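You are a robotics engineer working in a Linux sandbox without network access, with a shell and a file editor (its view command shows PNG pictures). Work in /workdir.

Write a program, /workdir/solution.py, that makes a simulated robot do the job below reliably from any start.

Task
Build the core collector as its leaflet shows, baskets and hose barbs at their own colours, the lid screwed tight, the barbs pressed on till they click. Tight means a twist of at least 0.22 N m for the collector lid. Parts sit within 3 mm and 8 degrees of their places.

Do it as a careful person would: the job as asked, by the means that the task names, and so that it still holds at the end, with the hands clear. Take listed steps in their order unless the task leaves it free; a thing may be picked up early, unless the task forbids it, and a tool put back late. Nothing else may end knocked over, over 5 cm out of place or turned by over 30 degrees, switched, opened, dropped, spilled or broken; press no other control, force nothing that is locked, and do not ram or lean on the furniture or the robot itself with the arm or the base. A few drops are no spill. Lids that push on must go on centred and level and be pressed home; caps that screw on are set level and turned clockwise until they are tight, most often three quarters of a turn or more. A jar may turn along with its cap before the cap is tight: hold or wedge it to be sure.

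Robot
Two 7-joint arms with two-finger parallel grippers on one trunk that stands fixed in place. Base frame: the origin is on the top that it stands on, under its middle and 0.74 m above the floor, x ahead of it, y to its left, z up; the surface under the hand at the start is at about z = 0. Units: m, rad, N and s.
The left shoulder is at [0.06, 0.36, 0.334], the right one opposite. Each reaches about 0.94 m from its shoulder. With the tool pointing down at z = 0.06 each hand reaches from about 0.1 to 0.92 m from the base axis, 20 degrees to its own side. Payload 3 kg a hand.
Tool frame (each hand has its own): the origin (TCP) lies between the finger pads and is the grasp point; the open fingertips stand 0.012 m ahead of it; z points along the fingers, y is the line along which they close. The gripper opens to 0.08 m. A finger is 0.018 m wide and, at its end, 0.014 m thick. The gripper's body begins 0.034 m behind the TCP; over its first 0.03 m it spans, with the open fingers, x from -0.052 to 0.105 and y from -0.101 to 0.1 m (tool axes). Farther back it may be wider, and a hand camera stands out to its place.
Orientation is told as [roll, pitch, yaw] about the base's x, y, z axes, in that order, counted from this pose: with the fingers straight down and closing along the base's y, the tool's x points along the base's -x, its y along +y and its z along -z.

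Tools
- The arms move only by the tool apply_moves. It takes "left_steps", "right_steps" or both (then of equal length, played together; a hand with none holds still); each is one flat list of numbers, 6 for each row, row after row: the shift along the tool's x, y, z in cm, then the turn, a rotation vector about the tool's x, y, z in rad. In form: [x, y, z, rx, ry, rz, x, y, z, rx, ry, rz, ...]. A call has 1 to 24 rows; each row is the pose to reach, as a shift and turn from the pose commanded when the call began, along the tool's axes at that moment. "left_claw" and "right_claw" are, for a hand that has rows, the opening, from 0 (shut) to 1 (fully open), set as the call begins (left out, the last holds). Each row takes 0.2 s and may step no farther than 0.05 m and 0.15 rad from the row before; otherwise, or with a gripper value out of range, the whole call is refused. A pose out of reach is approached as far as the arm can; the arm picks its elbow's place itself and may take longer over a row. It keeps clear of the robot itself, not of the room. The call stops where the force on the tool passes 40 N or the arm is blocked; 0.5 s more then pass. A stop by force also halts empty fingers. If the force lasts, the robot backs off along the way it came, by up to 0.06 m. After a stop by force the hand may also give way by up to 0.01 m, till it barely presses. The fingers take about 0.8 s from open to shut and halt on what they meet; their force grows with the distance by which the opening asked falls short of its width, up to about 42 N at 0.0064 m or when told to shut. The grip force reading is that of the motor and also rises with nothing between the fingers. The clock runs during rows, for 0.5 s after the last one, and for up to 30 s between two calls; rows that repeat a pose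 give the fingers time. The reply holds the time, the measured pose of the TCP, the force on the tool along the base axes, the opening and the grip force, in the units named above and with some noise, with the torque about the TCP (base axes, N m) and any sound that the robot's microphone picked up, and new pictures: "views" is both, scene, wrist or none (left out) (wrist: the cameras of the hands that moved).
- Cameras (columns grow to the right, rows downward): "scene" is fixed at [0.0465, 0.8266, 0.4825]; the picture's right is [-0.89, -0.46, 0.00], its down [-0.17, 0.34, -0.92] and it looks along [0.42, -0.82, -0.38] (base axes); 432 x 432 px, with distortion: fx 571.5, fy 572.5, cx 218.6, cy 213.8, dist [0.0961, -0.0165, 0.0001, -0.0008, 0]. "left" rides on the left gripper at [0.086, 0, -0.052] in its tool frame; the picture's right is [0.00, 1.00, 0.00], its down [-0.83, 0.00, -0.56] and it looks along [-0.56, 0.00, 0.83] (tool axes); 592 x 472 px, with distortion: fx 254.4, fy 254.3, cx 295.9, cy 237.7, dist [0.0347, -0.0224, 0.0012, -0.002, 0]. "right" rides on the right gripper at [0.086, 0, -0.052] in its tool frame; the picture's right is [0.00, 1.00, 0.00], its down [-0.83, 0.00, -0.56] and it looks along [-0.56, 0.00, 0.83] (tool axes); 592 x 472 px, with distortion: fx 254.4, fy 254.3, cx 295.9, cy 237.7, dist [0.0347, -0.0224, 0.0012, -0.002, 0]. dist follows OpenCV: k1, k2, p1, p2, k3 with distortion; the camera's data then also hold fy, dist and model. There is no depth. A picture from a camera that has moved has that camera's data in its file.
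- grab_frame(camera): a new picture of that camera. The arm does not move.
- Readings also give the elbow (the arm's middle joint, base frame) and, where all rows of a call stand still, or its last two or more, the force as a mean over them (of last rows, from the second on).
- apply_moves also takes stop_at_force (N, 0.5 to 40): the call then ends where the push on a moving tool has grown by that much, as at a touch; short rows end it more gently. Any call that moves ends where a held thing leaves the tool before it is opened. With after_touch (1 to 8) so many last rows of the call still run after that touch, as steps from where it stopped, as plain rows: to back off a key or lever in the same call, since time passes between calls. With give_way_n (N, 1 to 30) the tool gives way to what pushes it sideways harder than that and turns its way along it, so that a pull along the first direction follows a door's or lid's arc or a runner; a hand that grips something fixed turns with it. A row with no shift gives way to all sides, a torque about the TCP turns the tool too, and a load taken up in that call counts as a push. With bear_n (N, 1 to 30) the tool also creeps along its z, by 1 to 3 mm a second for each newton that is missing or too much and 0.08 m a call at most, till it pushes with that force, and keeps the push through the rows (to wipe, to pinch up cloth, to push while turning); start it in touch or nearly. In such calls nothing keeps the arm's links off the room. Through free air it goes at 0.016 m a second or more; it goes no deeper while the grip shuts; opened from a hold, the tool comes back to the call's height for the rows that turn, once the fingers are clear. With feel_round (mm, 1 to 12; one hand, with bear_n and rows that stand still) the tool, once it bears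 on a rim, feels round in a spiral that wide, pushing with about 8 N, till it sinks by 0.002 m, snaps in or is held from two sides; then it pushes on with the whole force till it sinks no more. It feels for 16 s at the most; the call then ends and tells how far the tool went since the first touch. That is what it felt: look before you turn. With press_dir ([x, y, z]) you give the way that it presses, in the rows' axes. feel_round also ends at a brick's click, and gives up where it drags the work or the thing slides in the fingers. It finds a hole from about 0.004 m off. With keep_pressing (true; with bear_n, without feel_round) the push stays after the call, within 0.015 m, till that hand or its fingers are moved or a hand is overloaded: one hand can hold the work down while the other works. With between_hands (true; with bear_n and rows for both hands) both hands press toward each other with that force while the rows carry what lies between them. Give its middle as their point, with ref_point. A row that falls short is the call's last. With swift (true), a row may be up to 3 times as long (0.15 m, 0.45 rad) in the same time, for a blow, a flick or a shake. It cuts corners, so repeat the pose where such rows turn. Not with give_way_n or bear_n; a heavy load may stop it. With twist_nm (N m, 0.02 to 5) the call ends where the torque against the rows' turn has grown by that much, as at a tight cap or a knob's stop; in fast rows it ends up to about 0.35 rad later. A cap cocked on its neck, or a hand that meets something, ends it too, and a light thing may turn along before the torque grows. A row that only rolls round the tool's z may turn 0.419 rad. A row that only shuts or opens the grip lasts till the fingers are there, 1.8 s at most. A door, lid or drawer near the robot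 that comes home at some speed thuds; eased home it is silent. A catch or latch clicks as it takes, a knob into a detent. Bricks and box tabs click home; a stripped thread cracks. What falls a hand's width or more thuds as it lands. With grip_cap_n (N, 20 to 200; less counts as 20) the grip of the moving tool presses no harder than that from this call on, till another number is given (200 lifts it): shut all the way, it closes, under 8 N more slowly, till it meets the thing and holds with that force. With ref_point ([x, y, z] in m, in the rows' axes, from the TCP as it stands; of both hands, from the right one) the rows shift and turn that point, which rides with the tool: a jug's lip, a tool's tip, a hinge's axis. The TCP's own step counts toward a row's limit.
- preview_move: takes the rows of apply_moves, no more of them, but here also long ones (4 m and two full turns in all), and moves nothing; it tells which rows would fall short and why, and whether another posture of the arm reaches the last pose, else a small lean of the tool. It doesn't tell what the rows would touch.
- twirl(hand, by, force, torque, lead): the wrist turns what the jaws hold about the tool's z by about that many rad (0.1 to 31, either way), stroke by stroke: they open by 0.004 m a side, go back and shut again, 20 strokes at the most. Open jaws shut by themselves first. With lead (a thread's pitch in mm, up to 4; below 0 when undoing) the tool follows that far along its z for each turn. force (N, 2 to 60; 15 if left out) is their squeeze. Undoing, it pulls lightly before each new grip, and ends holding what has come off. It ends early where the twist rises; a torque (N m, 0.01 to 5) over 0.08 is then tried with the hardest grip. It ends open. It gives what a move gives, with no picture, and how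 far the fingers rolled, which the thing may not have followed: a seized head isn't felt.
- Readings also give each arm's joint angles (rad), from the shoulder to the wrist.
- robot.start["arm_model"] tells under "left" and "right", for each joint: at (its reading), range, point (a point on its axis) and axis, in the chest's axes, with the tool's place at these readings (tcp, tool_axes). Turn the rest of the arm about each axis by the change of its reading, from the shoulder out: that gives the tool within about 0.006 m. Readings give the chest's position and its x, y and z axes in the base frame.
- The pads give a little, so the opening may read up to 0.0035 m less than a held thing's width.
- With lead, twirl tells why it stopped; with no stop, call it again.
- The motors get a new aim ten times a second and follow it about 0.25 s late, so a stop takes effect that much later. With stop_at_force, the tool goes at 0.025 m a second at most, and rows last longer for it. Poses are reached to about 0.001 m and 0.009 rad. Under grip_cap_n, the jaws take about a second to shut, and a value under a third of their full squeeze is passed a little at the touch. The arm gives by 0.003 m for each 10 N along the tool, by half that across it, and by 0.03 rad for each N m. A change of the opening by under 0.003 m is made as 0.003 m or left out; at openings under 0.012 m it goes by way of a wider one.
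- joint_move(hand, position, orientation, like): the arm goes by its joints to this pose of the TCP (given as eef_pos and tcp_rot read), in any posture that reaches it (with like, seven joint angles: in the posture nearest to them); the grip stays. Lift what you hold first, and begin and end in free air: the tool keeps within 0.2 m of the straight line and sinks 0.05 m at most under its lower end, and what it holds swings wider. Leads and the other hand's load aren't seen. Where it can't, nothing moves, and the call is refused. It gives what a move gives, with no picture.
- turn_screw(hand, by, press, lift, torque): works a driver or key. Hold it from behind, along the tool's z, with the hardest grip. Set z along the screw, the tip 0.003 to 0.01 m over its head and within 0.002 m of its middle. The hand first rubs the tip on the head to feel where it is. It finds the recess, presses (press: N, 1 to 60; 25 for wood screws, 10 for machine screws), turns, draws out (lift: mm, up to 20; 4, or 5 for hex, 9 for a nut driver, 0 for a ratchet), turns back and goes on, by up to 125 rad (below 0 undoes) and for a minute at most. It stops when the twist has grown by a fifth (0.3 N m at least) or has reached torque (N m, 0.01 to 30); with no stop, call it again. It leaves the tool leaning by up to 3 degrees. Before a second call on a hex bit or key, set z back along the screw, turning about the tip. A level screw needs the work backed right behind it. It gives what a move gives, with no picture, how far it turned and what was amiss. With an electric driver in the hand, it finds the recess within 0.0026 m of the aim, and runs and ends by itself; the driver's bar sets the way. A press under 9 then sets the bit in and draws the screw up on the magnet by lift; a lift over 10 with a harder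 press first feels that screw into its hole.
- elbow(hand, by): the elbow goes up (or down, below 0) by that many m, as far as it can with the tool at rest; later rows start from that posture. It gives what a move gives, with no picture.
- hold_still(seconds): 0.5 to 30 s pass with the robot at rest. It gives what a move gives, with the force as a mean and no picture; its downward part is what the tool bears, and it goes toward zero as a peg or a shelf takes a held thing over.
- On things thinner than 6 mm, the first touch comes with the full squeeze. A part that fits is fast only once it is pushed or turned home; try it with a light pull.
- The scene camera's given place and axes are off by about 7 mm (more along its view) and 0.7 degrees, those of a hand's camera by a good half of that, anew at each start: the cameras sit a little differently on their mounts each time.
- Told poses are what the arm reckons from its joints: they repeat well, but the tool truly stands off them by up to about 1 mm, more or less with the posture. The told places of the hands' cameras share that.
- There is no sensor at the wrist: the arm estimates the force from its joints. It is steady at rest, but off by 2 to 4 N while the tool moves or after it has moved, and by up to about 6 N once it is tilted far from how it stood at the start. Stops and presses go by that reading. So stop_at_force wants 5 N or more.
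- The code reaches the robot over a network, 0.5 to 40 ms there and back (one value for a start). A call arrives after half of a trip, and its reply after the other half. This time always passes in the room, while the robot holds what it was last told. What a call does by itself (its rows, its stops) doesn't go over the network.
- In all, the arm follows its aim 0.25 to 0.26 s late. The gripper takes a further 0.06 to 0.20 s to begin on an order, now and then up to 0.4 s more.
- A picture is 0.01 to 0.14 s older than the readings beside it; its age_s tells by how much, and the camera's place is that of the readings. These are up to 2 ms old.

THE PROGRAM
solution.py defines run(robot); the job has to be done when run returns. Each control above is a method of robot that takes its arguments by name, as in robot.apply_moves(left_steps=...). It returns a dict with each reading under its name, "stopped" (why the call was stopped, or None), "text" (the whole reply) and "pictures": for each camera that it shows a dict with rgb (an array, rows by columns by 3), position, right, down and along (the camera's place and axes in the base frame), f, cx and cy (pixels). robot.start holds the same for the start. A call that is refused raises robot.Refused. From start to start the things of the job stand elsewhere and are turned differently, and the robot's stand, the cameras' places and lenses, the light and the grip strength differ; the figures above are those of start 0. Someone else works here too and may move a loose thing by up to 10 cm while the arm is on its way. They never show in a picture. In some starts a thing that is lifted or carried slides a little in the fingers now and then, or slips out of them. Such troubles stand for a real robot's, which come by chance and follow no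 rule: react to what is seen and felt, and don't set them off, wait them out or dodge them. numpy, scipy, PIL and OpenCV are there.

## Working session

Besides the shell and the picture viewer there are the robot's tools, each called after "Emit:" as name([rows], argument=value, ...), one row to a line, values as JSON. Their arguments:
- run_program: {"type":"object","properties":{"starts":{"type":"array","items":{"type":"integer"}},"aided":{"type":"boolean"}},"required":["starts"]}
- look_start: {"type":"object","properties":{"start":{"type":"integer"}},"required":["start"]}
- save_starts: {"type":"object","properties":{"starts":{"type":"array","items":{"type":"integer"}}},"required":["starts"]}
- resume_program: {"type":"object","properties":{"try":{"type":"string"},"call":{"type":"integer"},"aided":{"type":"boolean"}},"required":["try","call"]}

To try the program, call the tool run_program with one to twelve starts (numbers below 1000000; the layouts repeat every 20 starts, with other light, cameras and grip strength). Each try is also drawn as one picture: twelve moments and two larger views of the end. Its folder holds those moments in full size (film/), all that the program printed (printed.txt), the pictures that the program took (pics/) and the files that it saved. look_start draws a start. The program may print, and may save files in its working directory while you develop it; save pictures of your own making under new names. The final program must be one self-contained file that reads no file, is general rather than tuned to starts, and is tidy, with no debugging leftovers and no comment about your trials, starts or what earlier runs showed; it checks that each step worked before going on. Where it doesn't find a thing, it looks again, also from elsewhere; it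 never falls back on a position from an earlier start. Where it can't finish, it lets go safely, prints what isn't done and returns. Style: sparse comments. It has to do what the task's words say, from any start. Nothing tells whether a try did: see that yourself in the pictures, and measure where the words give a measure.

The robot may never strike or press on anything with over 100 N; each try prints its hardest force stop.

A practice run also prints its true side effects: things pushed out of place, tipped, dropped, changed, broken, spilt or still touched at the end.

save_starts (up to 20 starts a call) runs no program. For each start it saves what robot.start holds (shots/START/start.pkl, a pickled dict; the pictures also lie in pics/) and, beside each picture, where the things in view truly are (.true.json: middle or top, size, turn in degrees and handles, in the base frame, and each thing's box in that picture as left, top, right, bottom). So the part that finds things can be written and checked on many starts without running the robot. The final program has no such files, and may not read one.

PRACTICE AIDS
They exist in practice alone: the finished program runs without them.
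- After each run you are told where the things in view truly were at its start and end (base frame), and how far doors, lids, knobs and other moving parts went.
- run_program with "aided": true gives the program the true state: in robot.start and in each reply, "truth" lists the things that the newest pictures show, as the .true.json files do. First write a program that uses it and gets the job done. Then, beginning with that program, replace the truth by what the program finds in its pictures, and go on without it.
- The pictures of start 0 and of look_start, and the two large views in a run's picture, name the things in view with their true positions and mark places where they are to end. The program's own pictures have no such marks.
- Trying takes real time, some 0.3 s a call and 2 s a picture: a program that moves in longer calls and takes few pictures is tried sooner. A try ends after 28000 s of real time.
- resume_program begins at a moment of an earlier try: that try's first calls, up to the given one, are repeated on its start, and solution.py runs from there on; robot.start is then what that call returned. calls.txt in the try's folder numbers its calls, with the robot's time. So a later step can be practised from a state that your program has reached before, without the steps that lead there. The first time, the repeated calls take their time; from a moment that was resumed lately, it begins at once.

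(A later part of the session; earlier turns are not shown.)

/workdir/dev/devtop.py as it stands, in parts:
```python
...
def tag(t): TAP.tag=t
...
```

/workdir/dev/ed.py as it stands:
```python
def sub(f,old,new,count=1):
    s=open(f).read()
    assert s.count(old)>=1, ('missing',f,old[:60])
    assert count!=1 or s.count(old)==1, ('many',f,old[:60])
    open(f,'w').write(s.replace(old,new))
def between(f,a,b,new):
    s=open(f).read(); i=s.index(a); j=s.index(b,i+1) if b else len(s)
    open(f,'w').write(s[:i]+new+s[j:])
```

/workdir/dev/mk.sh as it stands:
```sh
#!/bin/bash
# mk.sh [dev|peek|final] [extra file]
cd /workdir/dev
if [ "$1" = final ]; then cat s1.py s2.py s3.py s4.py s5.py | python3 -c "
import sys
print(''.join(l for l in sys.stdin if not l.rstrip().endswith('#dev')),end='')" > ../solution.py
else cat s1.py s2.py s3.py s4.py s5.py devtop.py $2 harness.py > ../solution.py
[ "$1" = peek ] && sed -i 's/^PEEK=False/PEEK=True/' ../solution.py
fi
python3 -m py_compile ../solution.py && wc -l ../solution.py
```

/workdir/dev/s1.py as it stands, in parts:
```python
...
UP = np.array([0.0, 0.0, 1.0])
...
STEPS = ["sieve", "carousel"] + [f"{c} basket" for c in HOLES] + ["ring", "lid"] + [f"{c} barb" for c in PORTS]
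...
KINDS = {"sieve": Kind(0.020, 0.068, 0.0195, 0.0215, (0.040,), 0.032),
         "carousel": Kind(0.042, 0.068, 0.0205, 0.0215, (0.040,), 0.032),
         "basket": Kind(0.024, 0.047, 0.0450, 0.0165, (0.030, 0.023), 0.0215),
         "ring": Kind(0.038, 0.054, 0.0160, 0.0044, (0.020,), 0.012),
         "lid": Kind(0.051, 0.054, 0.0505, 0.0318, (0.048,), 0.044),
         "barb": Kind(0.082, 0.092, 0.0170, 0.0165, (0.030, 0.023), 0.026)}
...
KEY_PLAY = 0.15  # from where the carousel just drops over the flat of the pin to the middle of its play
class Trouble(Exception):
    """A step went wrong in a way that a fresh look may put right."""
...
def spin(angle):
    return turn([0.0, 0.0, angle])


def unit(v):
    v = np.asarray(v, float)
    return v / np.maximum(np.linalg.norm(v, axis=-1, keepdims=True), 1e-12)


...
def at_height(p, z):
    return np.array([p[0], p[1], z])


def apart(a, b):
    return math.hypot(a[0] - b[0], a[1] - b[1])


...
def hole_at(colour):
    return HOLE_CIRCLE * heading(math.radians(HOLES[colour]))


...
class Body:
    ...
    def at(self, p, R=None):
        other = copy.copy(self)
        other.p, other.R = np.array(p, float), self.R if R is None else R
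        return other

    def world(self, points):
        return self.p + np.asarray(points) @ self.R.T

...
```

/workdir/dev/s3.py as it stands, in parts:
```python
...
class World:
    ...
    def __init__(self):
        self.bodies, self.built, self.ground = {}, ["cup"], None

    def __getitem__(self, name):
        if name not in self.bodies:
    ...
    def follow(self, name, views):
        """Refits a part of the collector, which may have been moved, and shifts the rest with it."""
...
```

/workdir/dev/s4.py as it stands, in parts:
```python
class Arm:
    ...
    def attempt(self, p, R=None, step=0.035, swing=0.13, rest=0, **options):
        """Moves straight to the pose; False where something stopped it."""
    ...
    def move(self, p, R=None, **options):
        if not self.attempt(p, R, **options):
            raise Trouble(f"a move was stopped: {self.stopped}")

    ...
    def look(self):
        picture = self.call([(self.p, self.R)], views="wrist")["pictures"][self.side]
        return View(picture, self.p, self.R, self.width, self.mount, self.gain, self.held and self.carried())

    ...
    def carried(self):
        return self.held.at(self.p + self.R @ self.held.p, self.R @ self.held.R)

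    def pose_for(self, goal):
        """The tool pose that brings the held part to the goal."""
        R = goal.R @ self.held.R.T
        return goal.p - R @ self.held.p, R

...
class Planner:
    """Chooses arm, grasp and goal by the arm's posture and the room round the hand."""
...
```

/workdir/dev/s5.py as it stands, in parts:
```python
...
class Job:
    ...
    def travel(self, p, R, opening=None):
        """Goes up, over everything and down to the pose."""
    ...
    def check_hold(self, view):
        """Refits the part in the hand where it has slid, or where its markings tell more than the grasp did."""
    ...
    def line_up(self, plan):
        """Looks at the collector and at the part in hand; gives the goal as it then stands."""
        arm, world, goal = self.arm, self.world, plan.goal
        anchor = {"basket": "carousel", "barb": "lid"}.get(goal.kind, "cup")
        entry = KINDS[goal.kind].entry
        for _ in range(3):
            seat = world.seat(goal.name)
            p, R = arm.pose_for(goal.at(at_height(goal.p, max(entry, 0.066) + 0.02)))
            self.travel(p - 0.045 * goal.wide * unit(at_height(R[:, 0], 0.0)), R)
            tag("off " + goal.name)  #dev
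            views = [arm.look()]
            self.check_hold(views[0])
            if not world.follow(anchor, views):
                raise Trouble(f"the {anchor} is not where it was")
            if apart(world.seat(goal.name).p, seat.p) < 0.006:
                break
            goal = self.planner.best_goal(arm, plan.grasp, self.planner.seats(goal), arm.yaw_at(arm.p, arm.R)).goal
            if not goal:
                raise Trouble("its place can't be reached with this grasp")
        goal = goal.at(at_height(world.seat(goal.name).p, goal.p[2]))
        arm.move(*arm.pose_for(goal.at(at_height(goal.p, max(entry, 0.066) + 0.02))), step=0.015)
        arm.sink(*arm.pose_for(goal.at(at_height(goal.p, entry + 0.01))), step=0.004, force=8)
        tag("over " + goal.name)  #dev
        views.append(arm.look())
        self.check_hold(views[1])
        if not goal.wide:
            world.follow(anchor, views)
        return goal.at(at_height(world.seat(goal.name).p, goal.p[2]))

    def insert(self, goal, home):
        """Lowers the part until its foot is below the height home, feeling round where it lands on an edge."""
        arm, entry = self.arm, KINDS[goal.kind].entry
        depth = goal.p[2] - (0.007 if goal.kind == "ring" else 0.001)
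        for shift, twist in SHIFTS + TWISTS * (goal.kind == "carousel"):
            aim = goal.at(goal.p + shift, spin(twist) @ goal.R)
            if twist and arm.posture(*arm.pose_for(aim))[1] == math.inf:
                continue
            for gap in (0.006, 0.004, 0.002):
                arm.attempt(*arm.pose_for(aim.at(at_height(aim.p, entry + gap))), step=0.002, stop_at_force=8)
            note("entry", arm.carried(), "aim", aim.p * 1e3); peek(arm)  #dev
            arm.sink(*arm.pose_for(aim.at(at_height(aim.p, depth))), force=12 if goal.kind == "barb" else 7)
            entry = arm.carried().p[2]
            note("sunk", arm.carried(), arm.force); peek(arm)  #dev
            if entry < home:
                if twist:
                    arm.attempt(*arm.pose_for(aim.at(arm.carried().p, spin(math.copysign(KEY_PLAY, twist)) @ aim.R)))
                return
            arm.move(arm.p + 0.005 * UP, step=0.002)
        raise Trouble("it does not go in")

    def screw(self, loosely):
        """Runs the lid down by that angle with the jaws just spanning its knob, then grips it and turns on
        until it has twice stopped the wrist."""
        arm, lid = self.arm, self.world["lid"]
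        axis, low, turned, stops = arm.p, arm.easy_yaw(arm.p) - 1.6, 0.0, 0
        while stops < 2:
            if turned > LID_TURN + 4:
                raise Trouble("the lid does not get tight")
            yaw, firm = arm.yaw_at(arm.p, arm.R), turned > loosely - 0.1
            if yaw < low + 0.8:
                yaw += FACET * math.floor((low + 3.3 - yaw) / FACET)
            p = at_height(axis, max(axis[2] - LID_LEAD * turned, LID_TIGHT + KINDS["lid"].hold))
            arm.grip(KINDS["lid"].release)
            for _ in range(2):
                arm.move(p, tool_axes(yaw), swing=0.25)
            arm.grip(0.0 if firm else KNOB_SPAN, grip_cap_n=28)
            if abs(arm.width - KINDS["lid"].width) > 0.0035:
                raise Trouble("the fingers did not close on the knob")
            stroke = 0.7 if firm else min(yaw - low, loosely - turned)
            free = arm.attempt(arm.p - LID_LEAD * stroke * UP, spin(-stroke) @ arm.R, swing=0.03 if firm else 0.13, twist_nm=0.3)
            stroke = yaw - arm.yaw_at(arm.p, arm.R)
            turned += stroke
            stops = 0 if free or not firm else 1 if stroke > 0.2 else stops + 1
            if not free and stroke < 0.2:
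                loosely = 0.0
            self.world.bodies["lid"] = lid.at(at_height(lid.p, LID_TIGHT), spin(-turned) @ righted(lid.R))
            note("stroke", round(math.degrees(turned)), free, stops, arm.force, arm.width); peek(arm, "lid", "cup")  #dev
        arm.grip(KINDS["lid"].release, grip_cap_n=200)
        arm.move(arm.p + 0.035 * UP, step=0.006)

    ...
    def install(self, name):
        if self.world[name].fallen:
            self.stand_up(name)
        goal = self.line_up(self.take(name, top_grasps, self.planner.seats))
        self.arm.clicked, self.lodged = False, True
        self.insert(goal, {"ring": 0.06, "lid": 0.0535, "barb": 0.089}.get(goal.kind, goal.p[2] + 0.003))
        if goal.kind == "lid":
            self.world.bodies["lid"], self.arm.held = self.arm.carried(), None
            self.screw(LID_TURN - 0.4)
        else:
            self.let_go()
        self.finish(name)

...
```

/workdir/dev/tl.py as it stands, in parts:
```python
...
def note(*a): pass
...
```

```bash
cd /workdir/dev; L=../runs/028_start124/log.txt; n=$(grep -n "# sunk carousel" $L | head -1 | cut -d: -f1); sed -n "$((n-12)),$((n+8))p" $L | grep -v "joints allow" | cut -c1-250; echo; L=../runs/028_start127/log.txt; n=$(grep -n "TROUBLE sieve" $L | head -1 | cut -d: -f1); sed -n "$((n-6)),$((n))p" $L | grep -v "joints allow" | cut -c1-250;  n=$(grep -n "TROUBLE ring" $L | head -1 | cut -d: -f1); sed -n "$((n-20)),$((n))p" $L | grep -v "joints allow" | cut -c1-250
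```

```text
82 t131.8 apply_moves right rows1 {'stop_at_force': 8} p[0.2701, 0.0009, 0.092] r[-0.005, 0.002, 1.569] F[-1.2, -1.3, 1.2] M[0.15, -0.25, 0.14] w0.0211 g30.2 q[0.5, 0.2, 0.5, 2.7, -0.2, 0.3, -0.4]
83 t132.7 apply_moves right rows2 {'stop_at_force': 8} p[0.2694, 0.0005, 0.0893] r[-0.004, 0.003, 1.569] F[-0.9, -1.2, 1.0] M[0.16, -0.15, 0.13] w0.0211 g30.1 q[0.5, 0.2, 0.5, 2.7, -0.3, 0.3, -0.3]
   # entry carousel(269.3,-0.1,69.8 t0 y-0 |e -0.7,-0.1,0.3 T0 Y0) aim [269.9,0.1,42.0]
84 picture 22 right peek
   # peek carousel(269.3,-0.1,69.8 t0 y-0 |e -0.7,-0.1,0.3 T0 Y0)
85 t137.4 apply_moves right rows20 {'stop_at_force': 7} p[0.2701, 0.0006, 0.0617] r[-0.003, 0.006, 1.576] F[-1.2, -1.2, 1.1] M[0.12, -0.27, 0.22] w0.0211 g30.3 q[0.6, 0.3, 0.4, 2.6, -0.4, 0.3, -0.2]
86 t138.5 apply_moves right rows1 {'stop_at_force': 7} p[0.2703, 0.0008, 0.0612] r[0.0, -0.005, 1.576] F[-0.7, -1.0, 2.1] M[0.08, -0.21, 0.18] w0.0215 g30.0 q[0.6, 0.3, 0.4, 2.6, -0.4, 0.3, -0.3]
   # sunk carousel(270.2,0.3,41.7 t0 y0 |e 0.2,0.3,-0.8 T2 Y4) [-0.7,-1.0,2.1]
87 picture 23 right peek
   # peek carousel(270.2,0.3,41.7 t0 y0 |e 0.2,0.3,-0.8 T2 Y4)
88 t139.6 apply_moves right rows2 {'right_claw': 0.4} p[0.27, 0.0008, 0.0611] r[0.0, -0.005, 1.576] F[-0.7, -0.8, 1.8] M[0.09, -0.22, 0.16] w0.0322 g0.1 q[0.6, 0.3, 0.4, 2.6, -0.4, 0.3, -0.3]
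89 t141.1 apply_moves right rows5 {} p[0.2698, 0.0004, 0.0864] r[0.0, -0.003, 1.576] F[-1.7, -1.3, -0.7] M[0.13, -0.22, -0.06] w0.0322 g0.1 q[0.5, 0.2, 0.5, 2.7, -0.3, 0.3, -0.3]
90 t142.1 apply_moves right rows2 {} p[0.2696, 0.0009, 0.1248] r[0.0, -0.005, 1.576] F[-0.7, -1.2, 0.7] M[0.18, -0.28, -0.11] w0.0322 g0.1 q[0.5, 0.0, 0.6, 2.7, -0.1, 0.4, -0.5]

43 t82.1 apply_moves right rows1 {'views': 'wrist'} p[0.1819, 0.0219, 0.1097] r[-0.007, -0.344, 2.625] F[-1.3, -0.8, -2.3] M[0.11, -0.25, 0.02] w0.0213 g40.7 q[0.6, 0.1, 0.6, 2.7, 0.8, 0.4, -2.1]
43 picture 12 right off sieve
   # hold sieve(181.2,22.4,87.7 t0 |e 0.1,0.4,-0.3 T0) fit sieve(180.6,22.7,87.7 t0 |e -0.5,0.8,-0.3 T0) [0.85,0.86] 0.7 [-0.7,-0.0,0.3]
   # follow cup(220.3,0.3,8.0 t0 |e 0.3,0.3,0.0 T0 Y0) 0.62 0.24
   # TROUBLE sieve the cup is not where it was
332 t467.8 apply_moves left rows12 {'left_claw': 0.25} p[0.2603, -0.1613, 0.1496] r[0.0, -0.006, -0.783] F[-1.6, -0.2, 0.1] M[0.1, -0.21, -0.01] w0.0216 g0.1 q[0.9, 0.3, 0.3, 2.2, -0.1, 0.7, 0.5]
333 t468.5 apply_moves left rows1 {'views': 'wrist'} p[0.2602, -0.1606, 0.15] r[0.0, -0.006, -0.783] F[-1.3, -0.2, 0.5] M[0.1, -0.19, -0.04] w0.0216 g0.1 q[0.9, 0.3, 0.3, 2.2, -0.1, 0.7, 0.5]
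333 picture 81 left near ring
334 t469.8 apply_moves left rows4 {} p[0.2588, -0.1612, 0.0854] r[0.0, -0.002, -0.784] F[0.6, -0.3, 0.8] M[0.29, -0.33, 0.29] w0.0216 g0.1 q[0.9, 0.5, 0.3, 2.2, -0.2, 0.5, 0.6]
335 t470.6 apply_moves left rows1 {'views': 'wrist'} p[0.259, -0.1609, 0.0855] r[0.0, -0.002, -0.784] F[0.6, -0.6, 0.7] M[0.31, -0.32, 0.28] w0.0216 g0.0 q[0.9, 0.5, 0.3, 2.2, -0.2, 0.5, 0.6]
335 picture 82 left near ring
   # best ring(215.2,-204.6,8.0 t0 |e 0.2,0.4,0.0 T0) 0.95
   # best ring(215.2,-204.6,8.0 t0 |e 0.2,0.4,0.0 T0) 0.99
336 t471.5 apply_moves left rows1 {} p[0.259, -0.1609, 0.0855] r[0.0, -0.002, -0.784] F[0.5, -0.5, 0.7] M[0.31, -0.34, 0.28] w0.0216 g0.1 q[0.9, 0.5, 0.3, 2.2, -0.2, 0.5, 0.6]
337 t474.6 apply_moves left rows13 {'stop_at_force': 8} p[0.2592, -0.1605, 0.0341] r[0.003, 0.004, -0.789] F[-0.1, -0.7, -0.2] M[-0.04, -0.15, 0.13] w0.0216 g0.0 q[1.0, 0.6, 0.2, 2.2, -0.3, 0.4, 0.6]
338 t476.3 apply_moves left rows6 {'stop_at_force': 7.0} p[0.2593, -0.1605, 0.0283] r[0.003, 0.004, -0.789] F[0.1, -0.5, 1.0] M[-0.05, -0.27, 0.11] w0.0216 g0.1 q[1.0, 0.6, 0.2, 2.1, -0.3, 0.4, 0.6]
339 t477.4 apply_moves left rows3 {'stop_at_force': 7.0} p[0.2591, -0.1603, 0.0282] r[-0.005, 0.002, -0.784] F[-0.4, 0.1, 1.2] M[-0.08, -0.29, 0.08] w0.0216 g0.0 q[1.0, 0.6, 0.2, 2.2, -0.3, 0.4, 0.6]
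   # TROUBLE ring something is in the fingers' way
```

```bash
cd /workdir/dev; python3 - <<'E'
from ed import *
sub('s5.py','''                if twist:
                    arm.attempt(*arm.pose_for(aim.at(arm.carried().p, spin(math.copysign(KEY_PLAY, twist)) @ aim.R)))
                return
''','''                if goal.kind == "carousel":
                    self.world.flat = twist + KEY_PLAY * np.sign(twist)
                return
''')
sub('s3.py','''        self.bodies, self.built, self.ground = {}, ["cup"], None
''','''        self.bodies, self.built, self.ground = {}, ["cup"], None
        self.flat = 0.0  # the way that the flat of the cup's pin faces
''')
sub('s5.py','''    def screw(self, loosely):''','''    def centre_carousel(self):
        """Draws the carousel to the middle of its play on the pin, by the basket that is still held in its hole."""
        arm, basket = self.arm, self.arm.carried()
        spot = self.world["carousel"].p + spin(self.world.flat) @ hole_at(basket.colour)
        note("centre", (spot - basket.p)[:2] * 1e3)  #dev
        if apart(spot, basket.p) > 0.001:
            arm.move(arm.p + 0.002 * UP)
            arm.attempt(arm.p + at_height(spot - basket.p, 0.0), step=0.001, stop_at_force=8)

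    def screw(self, loosely):''')
sub('s5.py','''        if goal.kind == "lid":
            self.world.bodies["lid"], self.arm.held''','''        if goal.kind == "basket":
            self.centre_carousel()
        if goal.kind == "lid":
            self.world.bodies["lid"], self.arm.held''')
between('s5.py','''        entry = KINDS[goal.kind].entry
        for _ in range(3):''','''            if apart(world.seat(goal.name).p, seat.p) < 0.006:''','''        entry = KINDS[goal.kind].entry
        hover = max(entry, 0.066) + 0.02
        for _ in range(3):
            seat = world.seat(goal.name)
            p, R = arm.pose_for(goal.at(at_height(goal.p, hover)))
            tag("off " + goal.name)  #dev
            for higher in (0.0, 0.06):
                self.travel(p + higher * UP - 0.045 * goal.wide * unit(at_height(R[:, 0], 0.0)), R)
                views = [arm.look()]
                self.check_hold(views[0])
                if world.follow(anchor, views):
                    break
            else:
                raise Trouble(f"the {anchor} is not where it was")
''')
sub('s5.py','''goal.at(at_height(goal.p, max(entry, 0.066) + 0.02))), step=0.015)''','''goal.at(at_height(goal.p, hover))), step=0.015)''')
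E
./mk.sh peek; sed -n '/def line_up/,/def screw/p' s5.py
```

```text
1592 ../solution.py
    def line_up(self, plan):
        """Looks at the collector and at the part in hand; gives the goal as it then stands."""
        arm, world, goal = self.arm, self.world, plan.goal
        anchor = {"basket": "carousel", "barb": "lid"}.get(goal.kind, "cup")
        entry = KINDS[goal.kind].entry
        hover = max(entry, 0.066) + 0.02
        for _ in range(3):
            seat = world.seat(goal.name)
            p, R = arm.pose_for(goal.at(at_height(goal.p, hover)))
            tag("off " + goal.name)  #dev
            for higher in (0.0, 0.06):
                self.travel(p + higher * UP - 0.045 * goal.wide * unit(at_height(R[:, 0], 0.0)), R)
                views = [arm.look()]
                self.check_hold(views[0])
                if world.follow(anchor, views):
                    break
            else:
                raise Trouble(f"the {anchor} is not where it was")
            if apart(world.seat(goal.name).p, seat.p) < 0.006:
                break
            goal = self.planner.best_goal(arm, plan.grasp, self.planner.seats(goal), arm.yaw_at(arm.p, arm.R)).goal
            if not goal:
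                raise Trouble("its place can't be reached with this grasp")
        goal = goal.at(at_height(world.seat(goal.name).p, goal.p[2]))
        arm.move(*arm.pose_for(goal.at(at_height(goal.p, hover))), step=0.015)
        arm.sink(*arm.pose_for(goal.at(at_height(goal.p, entry + 0.01))), step=0.004, force=8)
        tag("over " + goal.name)  #dev
        views.append(arm.look())
        self.check_hold(views[1])
        if not goal.wide:
            world.follow(anchor, views)
        return goal.at(at_height(world.seat(goal.name).p, goal.p[2]))

    def insert(self, goal, home):
        """Lowers the part until its foot is below the height home, feeling round where it lands on an edge."""
        arm, entry = self.arm, KINDS[goal.kind].entry
        depth = goal.p[2] - (0.007 if goal.kind == "ring" else 0.001)
        for shift, twist in SHIFTS + TWISTS * (goal.kind == "carousel"):
            aim = goal.at(goal.p + shift, spin(twist) @ goal.R)
            if twist and arm.posture(*arm.pose_for(aim))[1] == math.inf:
                continue
            for gap in (0.006, 0.004, 0.002):
                arm.attempt(*arm.pose_for(aim.at(at_height(aim.p, entry + gap))), step=0.002, stop_at_force=8)
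            note("entry", arm.carried(), "aim", aim.p * 1e3); peek(arm)  #dev
            arm.sink(*arm.pose_for(aim.at(at_height(aim.p, depth))), force=12 if goal.kind == "barb" else 7)
            entry = arm.carried().p[2]
            note("sunk", arm.carried(), arm.force); peek(arm)  #dev
            if entry < home:
                if goal.kind == "carousel":
                    self.world.flat = twist + KEY_PLAY * np.sign(twist)
                return
            arm.move(arm.p + 0.005 * UP, step=0.002)
        raise Trouble("it does not go in")

    def centre_carousel(self):
        """Draws the carousel to the middle of its play on the pin, by the basket that is still held in its hole."""
        arm, basket = self.arm, self.arm.carried()
        spot = self.world["carousel"].p + spin(self.world.flat) @ hole_at(basket.colour)
        note("centre", (spot - basket.p)[:2] * 1e3)  #dev
        if apart(spot, basket.p) > 0.001:
            arm.move(arm.p + 0.002 * UP)
            arm.attempt(arm.p + at_height(spot - basket.p, 0.0), step=0.001, stop_at_force=8)

    def screw(self, loosely):
```

```bash
cd /workdir/dev; python3 - <<'E'
from ed import *
sub('s5.py','''            arm.move(arm.p + 0.002 * UP)
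            arm.attempt(arm.p + at_height(spot - basket.p, 0.0), step=0.001, stop_at_force=8)
''','''            lift = max(0.0, KINDS["basket"].seat + 0.001 - basket.p[2])
            arm.attempt(arm.p + at_height(spot - basket.p, lift), step=0.001, stop_at_force=8)
''')
E
grep -h "# cups" ../runs/028_*/log.txt | sed 's/.*) \[/[/'
cat > e15.py <<'E'


STEPS[:] = STEPS[:8]
_seats = Planner.seats
def _s(self, body):
    r = _seats(self, body)
    if body.kind == "carousel":
        off = 0.15 if self.world["cup"].p[1] > -0.02 else -0.17
        r = [(g.at(g.p, spin(off)), c) for g, c in r]
    return r
Planner.seats = _s
Job.tighten = lambda self: None
E
./mk.sh peek e15.py
```

```text
[1.93,0.55,0.47,1.93,0.98,0.62]
[1.96,0.57,0.25,1.96,1.03,1.13]
[1.92,0.51,0.44,1.92,1.03,0.5]
[1.94,1.32,0.43,1.94,1.23,0.88]
[1.95,0.54,0.16,1.95,1.11,1.16]
[1.93,0.77,0.47,1.93,0.91,0.57]
[1.93,0.49,0.68,1.93,0.51,0.48]
[1.53,0.51,0.77,1.53,1.04,0.44]
[1.75,0.49,0.32,1.74,0.5,0.54]
[1.96,0.72,1.35,1.96,0.75,0.64]
[1.89,0.6,0.18,1.89,1.27,0.59]
[1.83,0.52,0.41,1.69,0.84,0.46]
1604 ../solution.py
```

Emit:
run_program(starts=[127,133], aided=true)

```text
start 127: the program ran to its end; ended at 421 s after 298 calls; force stops 0; side effects: none; picture: runs/029_start127/film.png
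truly, at the start (base frame, m): sieve disc middle [0.172, 0.229, 0.019], turned -5.0 degrees; basket carousel middle [0.364, 0.286, 0.02], turned 26.0 degrees; red core basket middle [0.34, -0.02, 0.031], turned -90.0 degrees; orange core basket middle [0.356, 0.17, 0.031], turned -157.0 degrees; yellow core basket middle [0.272, -0.113, 0.031], turned 127.0 degrees; green core basket middle [0.34, 0.06, 0.031], turned -90.0 degrees; blue core basket middle [0.34, -0.06, 0.031], turned -90.0 degrees; purple core basket middle [0.34, 0.02, 0.031], turned -90.0 degrees; seal ring middle [0.215, -0.205, 0.012], turned -90.0 degrees; collector lid middle [0.375, -0.205, 0.035], turned -90.0 degrees; vacuum hose barb middle [0.4, 0.03, 0.025], turned -90.0 degrees; probe hose barb middle [0.372, -0.046, 0.017], turned -163.0 degrees; core collector leaflet middle [0.57, 0.0, 0.133], turned -90.0 degrees; yellow sorting bin middle [0.55, 0.395, 0.028], turned -90.0 degrees; grey sorting bin middle [0.55, -0.395, 0.028], turned -90.0 degrees; blue sorting bin middle [0.55, 0.55, 0.028], turned -90.0 degrees
truly, at the end (base frame, m): basket carousel middle [0.22, -0.001, 0.054], turned -90.0 degrees; red core basket middle [0.221, -0.037, 0.047], turned -90.0 degrees; orange core basket middle [0.252, -0.018, 0.047], turned -126.0 degrees; yellow core basket middle [0.251, 0.018, 0.047], turned 126.0 degrees; green core basket middle [0.221, 0.035, 0.047], turned -45.0 degrees; blue core basket middle [0.189, 0.017, 0.047], turned -105.0 degrees; purple core basket middle [0.189, -0.019, 0.047], turned -135.0 degrees; seal ring middle [0.215, -0.205, 0.012], turned -90.0 degrees; collector lid middle [0.375, -0.205, 0.035], turned -90.0 degrees; vacuum hose barb middle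 [0.4, 0.03, 0.025], turned -90.0 degrees; probe hose barb middle [0.372, -0.044, 0.016], turned 108.0 degrees; collector cup middle [0.22, 0.0, 0.038], turned -90.0 degrees; core collector board middle [0.295, 0.0, 0.009], turned -90.0 degrees; core collector leaflet middle [0.57, 0.0, 0.133], turned -90.0 degrees; teal sorting bin middle [0.55, -0.55, 0.028], turned -90.0 degrees
The collector is built.

start 133: the program ran to its end; ended at 404 s after 296 calls; force stops 0; side effects: none; picture: runs/029_start133/film.png
truly, at the start (base frame, m): sieve disc middle [0.287, 0.205, 0.017], turned -68.0 degrees; basket carousel middle [0.426, 0.17, 0.02], turned 174.0 degrees; red core basket middle [0.39, -0.12, 0.031], turned -90.0 degrees; orange core basket middle [0.326, 0.003, 0.031], turned -158.0 degrees; yellow core basket middle [0.327, -0.211, 0.031], turned -141.0 degrees; green core basket middle [0.39, -0.04, 0.031], turned -90.0 degrees; blue core basket middle [0.39, -0.16, 0.031], turned -90.0 degrees; purple core basket middle [0.419, -0.079, 0.031], turned -44.0 degrees; seal ring middle [0.251, -0.319, 0.012], turned -72.0 degrees; collector lid middle [0.425, -0.305, 0.035], turned -90.0 degrees; vacuum hose barb middle [0.468, -0.101, 0.017], turned -74.0 degrees; probe hose barb middle [0.45, -0.13, 0.025], turned -90.0 degrees; core collector leaflet middle [0.62, -0.1, 0.133], turned -90.0 degrees; yellow sorting bin middle [0.6, 0.295, 0.028], turned -90.0 degrees; grey sorting bin middle [0.6, -0.495, 0.028], turned -90.0 degrees; core collector board middle [0.345, -0.1, 0.009], turned -90.0 degrees
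truly, at the end (base frame, m): basket carousel middle [0.27, -0.1, 0.054], turned -91.0 degrees; red core basket middle [0.27, -0.136, 0.047], turned -90.0 degrees; orange core basket middle [0.301, -0.119, 0.047], turned -158.0 degrees; yellow core basket middle [0.302, -0.083, 0.047], turned -142.0 degrees; green core basket middle [0.27, -0.064, 0.047], turned -90.0 degrees; blue core basket middle [0.239, -0.082, 0.047], turned -90.0 degrees; purple core basket middle [0.239, -0.118, 0.047], turned -44.0 degrees; seal ring middle [0.251, -0.319, 0.012], turned -72.0 degrees; collector lid middle [0.425, -0.305, 0.035], turned -90.0 degrees; vacuum hose barb middle [0.467, -0.103, 0.016], turned -110.0 degrees; probe hose barb middle [0.45, -0.13, 0.025], turned -90.0 degrees; collector cup middle [0.27, -0.1, 0.038], turned -90.0 degrees; core collector board middle [0.345, -0.1, 0.009], turned -90.0 degrees; core collector leaflet middle [0.62, -0.1, 0.133], turned -90.0 degrees; teal sorting bin middle [0.6, -0.65, 0.028], turned -90.0 degrees
The collector is built.
```

```bash
cd /workdir/dev; for s in 127 133; do grep -E "# (sunk carousel|centre|sits carousel)|TROUBLE|# follow cup" ../runs/029_start$s/log.txt | cut -c1-100; grep "# follow carousel" ../runs/029_start$s/log.txt | sed 's/.* Y//; s/).*//' | tr '\n' ' '; echo; done; ./mk.sh peek
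```

```text
   # follow cup(220.0,0.1,8.0 t0 |e -0.0,0.1,0.0 T0 Y0) 1.0 0.24
   # follow cup(220.4,-0.1,8.0 t0 |e 0.4,-0.1,0.0 T0 Y0) 0.96 0.67
   # follow cup(220.3,0.2,8.0 t0 |e 0.3,0.2,0.0 T0 Y0) 0.95 0.31
   # sunk carousel(220.2,0.1,42.4 t0 y9 |e 0.2,0.1,-0.1 T0 Y9) [-0.2,-1.7,1.6]
   # follow cup(220.1,-0.2,8.0 t0 |e 0.1,-0.2,0.0 T0 Y0) 0.97 0.67
   # sits carousel(220.6,0.1,42.1 t0 y9 |e 0.5,0.1,-0.4 T0 Y9) [0.4,0.3,0.1] 1.0 0.97
   # centre [2.8,-4.0]
   # centre [-1.4,-2.4]
   # centre [-0.9,0.1]
   # centre [-0.2,0.8]
   # centre [0.6,0.4]
   # centre [0.9,-1.1]
9 9 4 4 4 1 1 1 1 1 1 1 1 1 1 1 1 0 
   # follow cup(269.2,-100.4,8.0 t0 |e -0.8,-0.4,0.0 T0 Y0) 1.0 0.42
   # follow cup(269.2,-100.6,8.0 t0 |e -0.8,-0.6,0.0 T0 Y0) 1.0 0.67
   # follow cup(270.0,-100.3,8.0 t0 |e -0.0,-0.3,0.0 T0 Y0) 0.93 0.4
   # sunk carousel(270.4,-100.1,42.3 t0 y-10 |e 0.4,-0.1,-0.2 T0 Y-10) [0.5,1.9,2.7]
   # follow cup(270.0,-100.1,8.0 t0 |e 0.0,-0.1,0.0 T0 Y0) 0.99 0.67
   # sits carousel(270.4,-100.1,42.3 t0 y-10 |e 0.4,-0.1,-0.2 T0 Y-10) [0.4,-0.0,0.3] 1.0 0.96
   # centre [-2.6,5.4]
   # centre [0.4,0.7]
   # centre [1.4,-0.3]
   # centre [0.2,-1.1]
   # centre [-0.2,0.4]
   # centre [-1.4,-0.2]
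-10 -10 -1 -1 -1 -2 -2 -2 -2 -2 -2 -1 -1 -1 0 0 0 -1 
1592 ../solution.py
```

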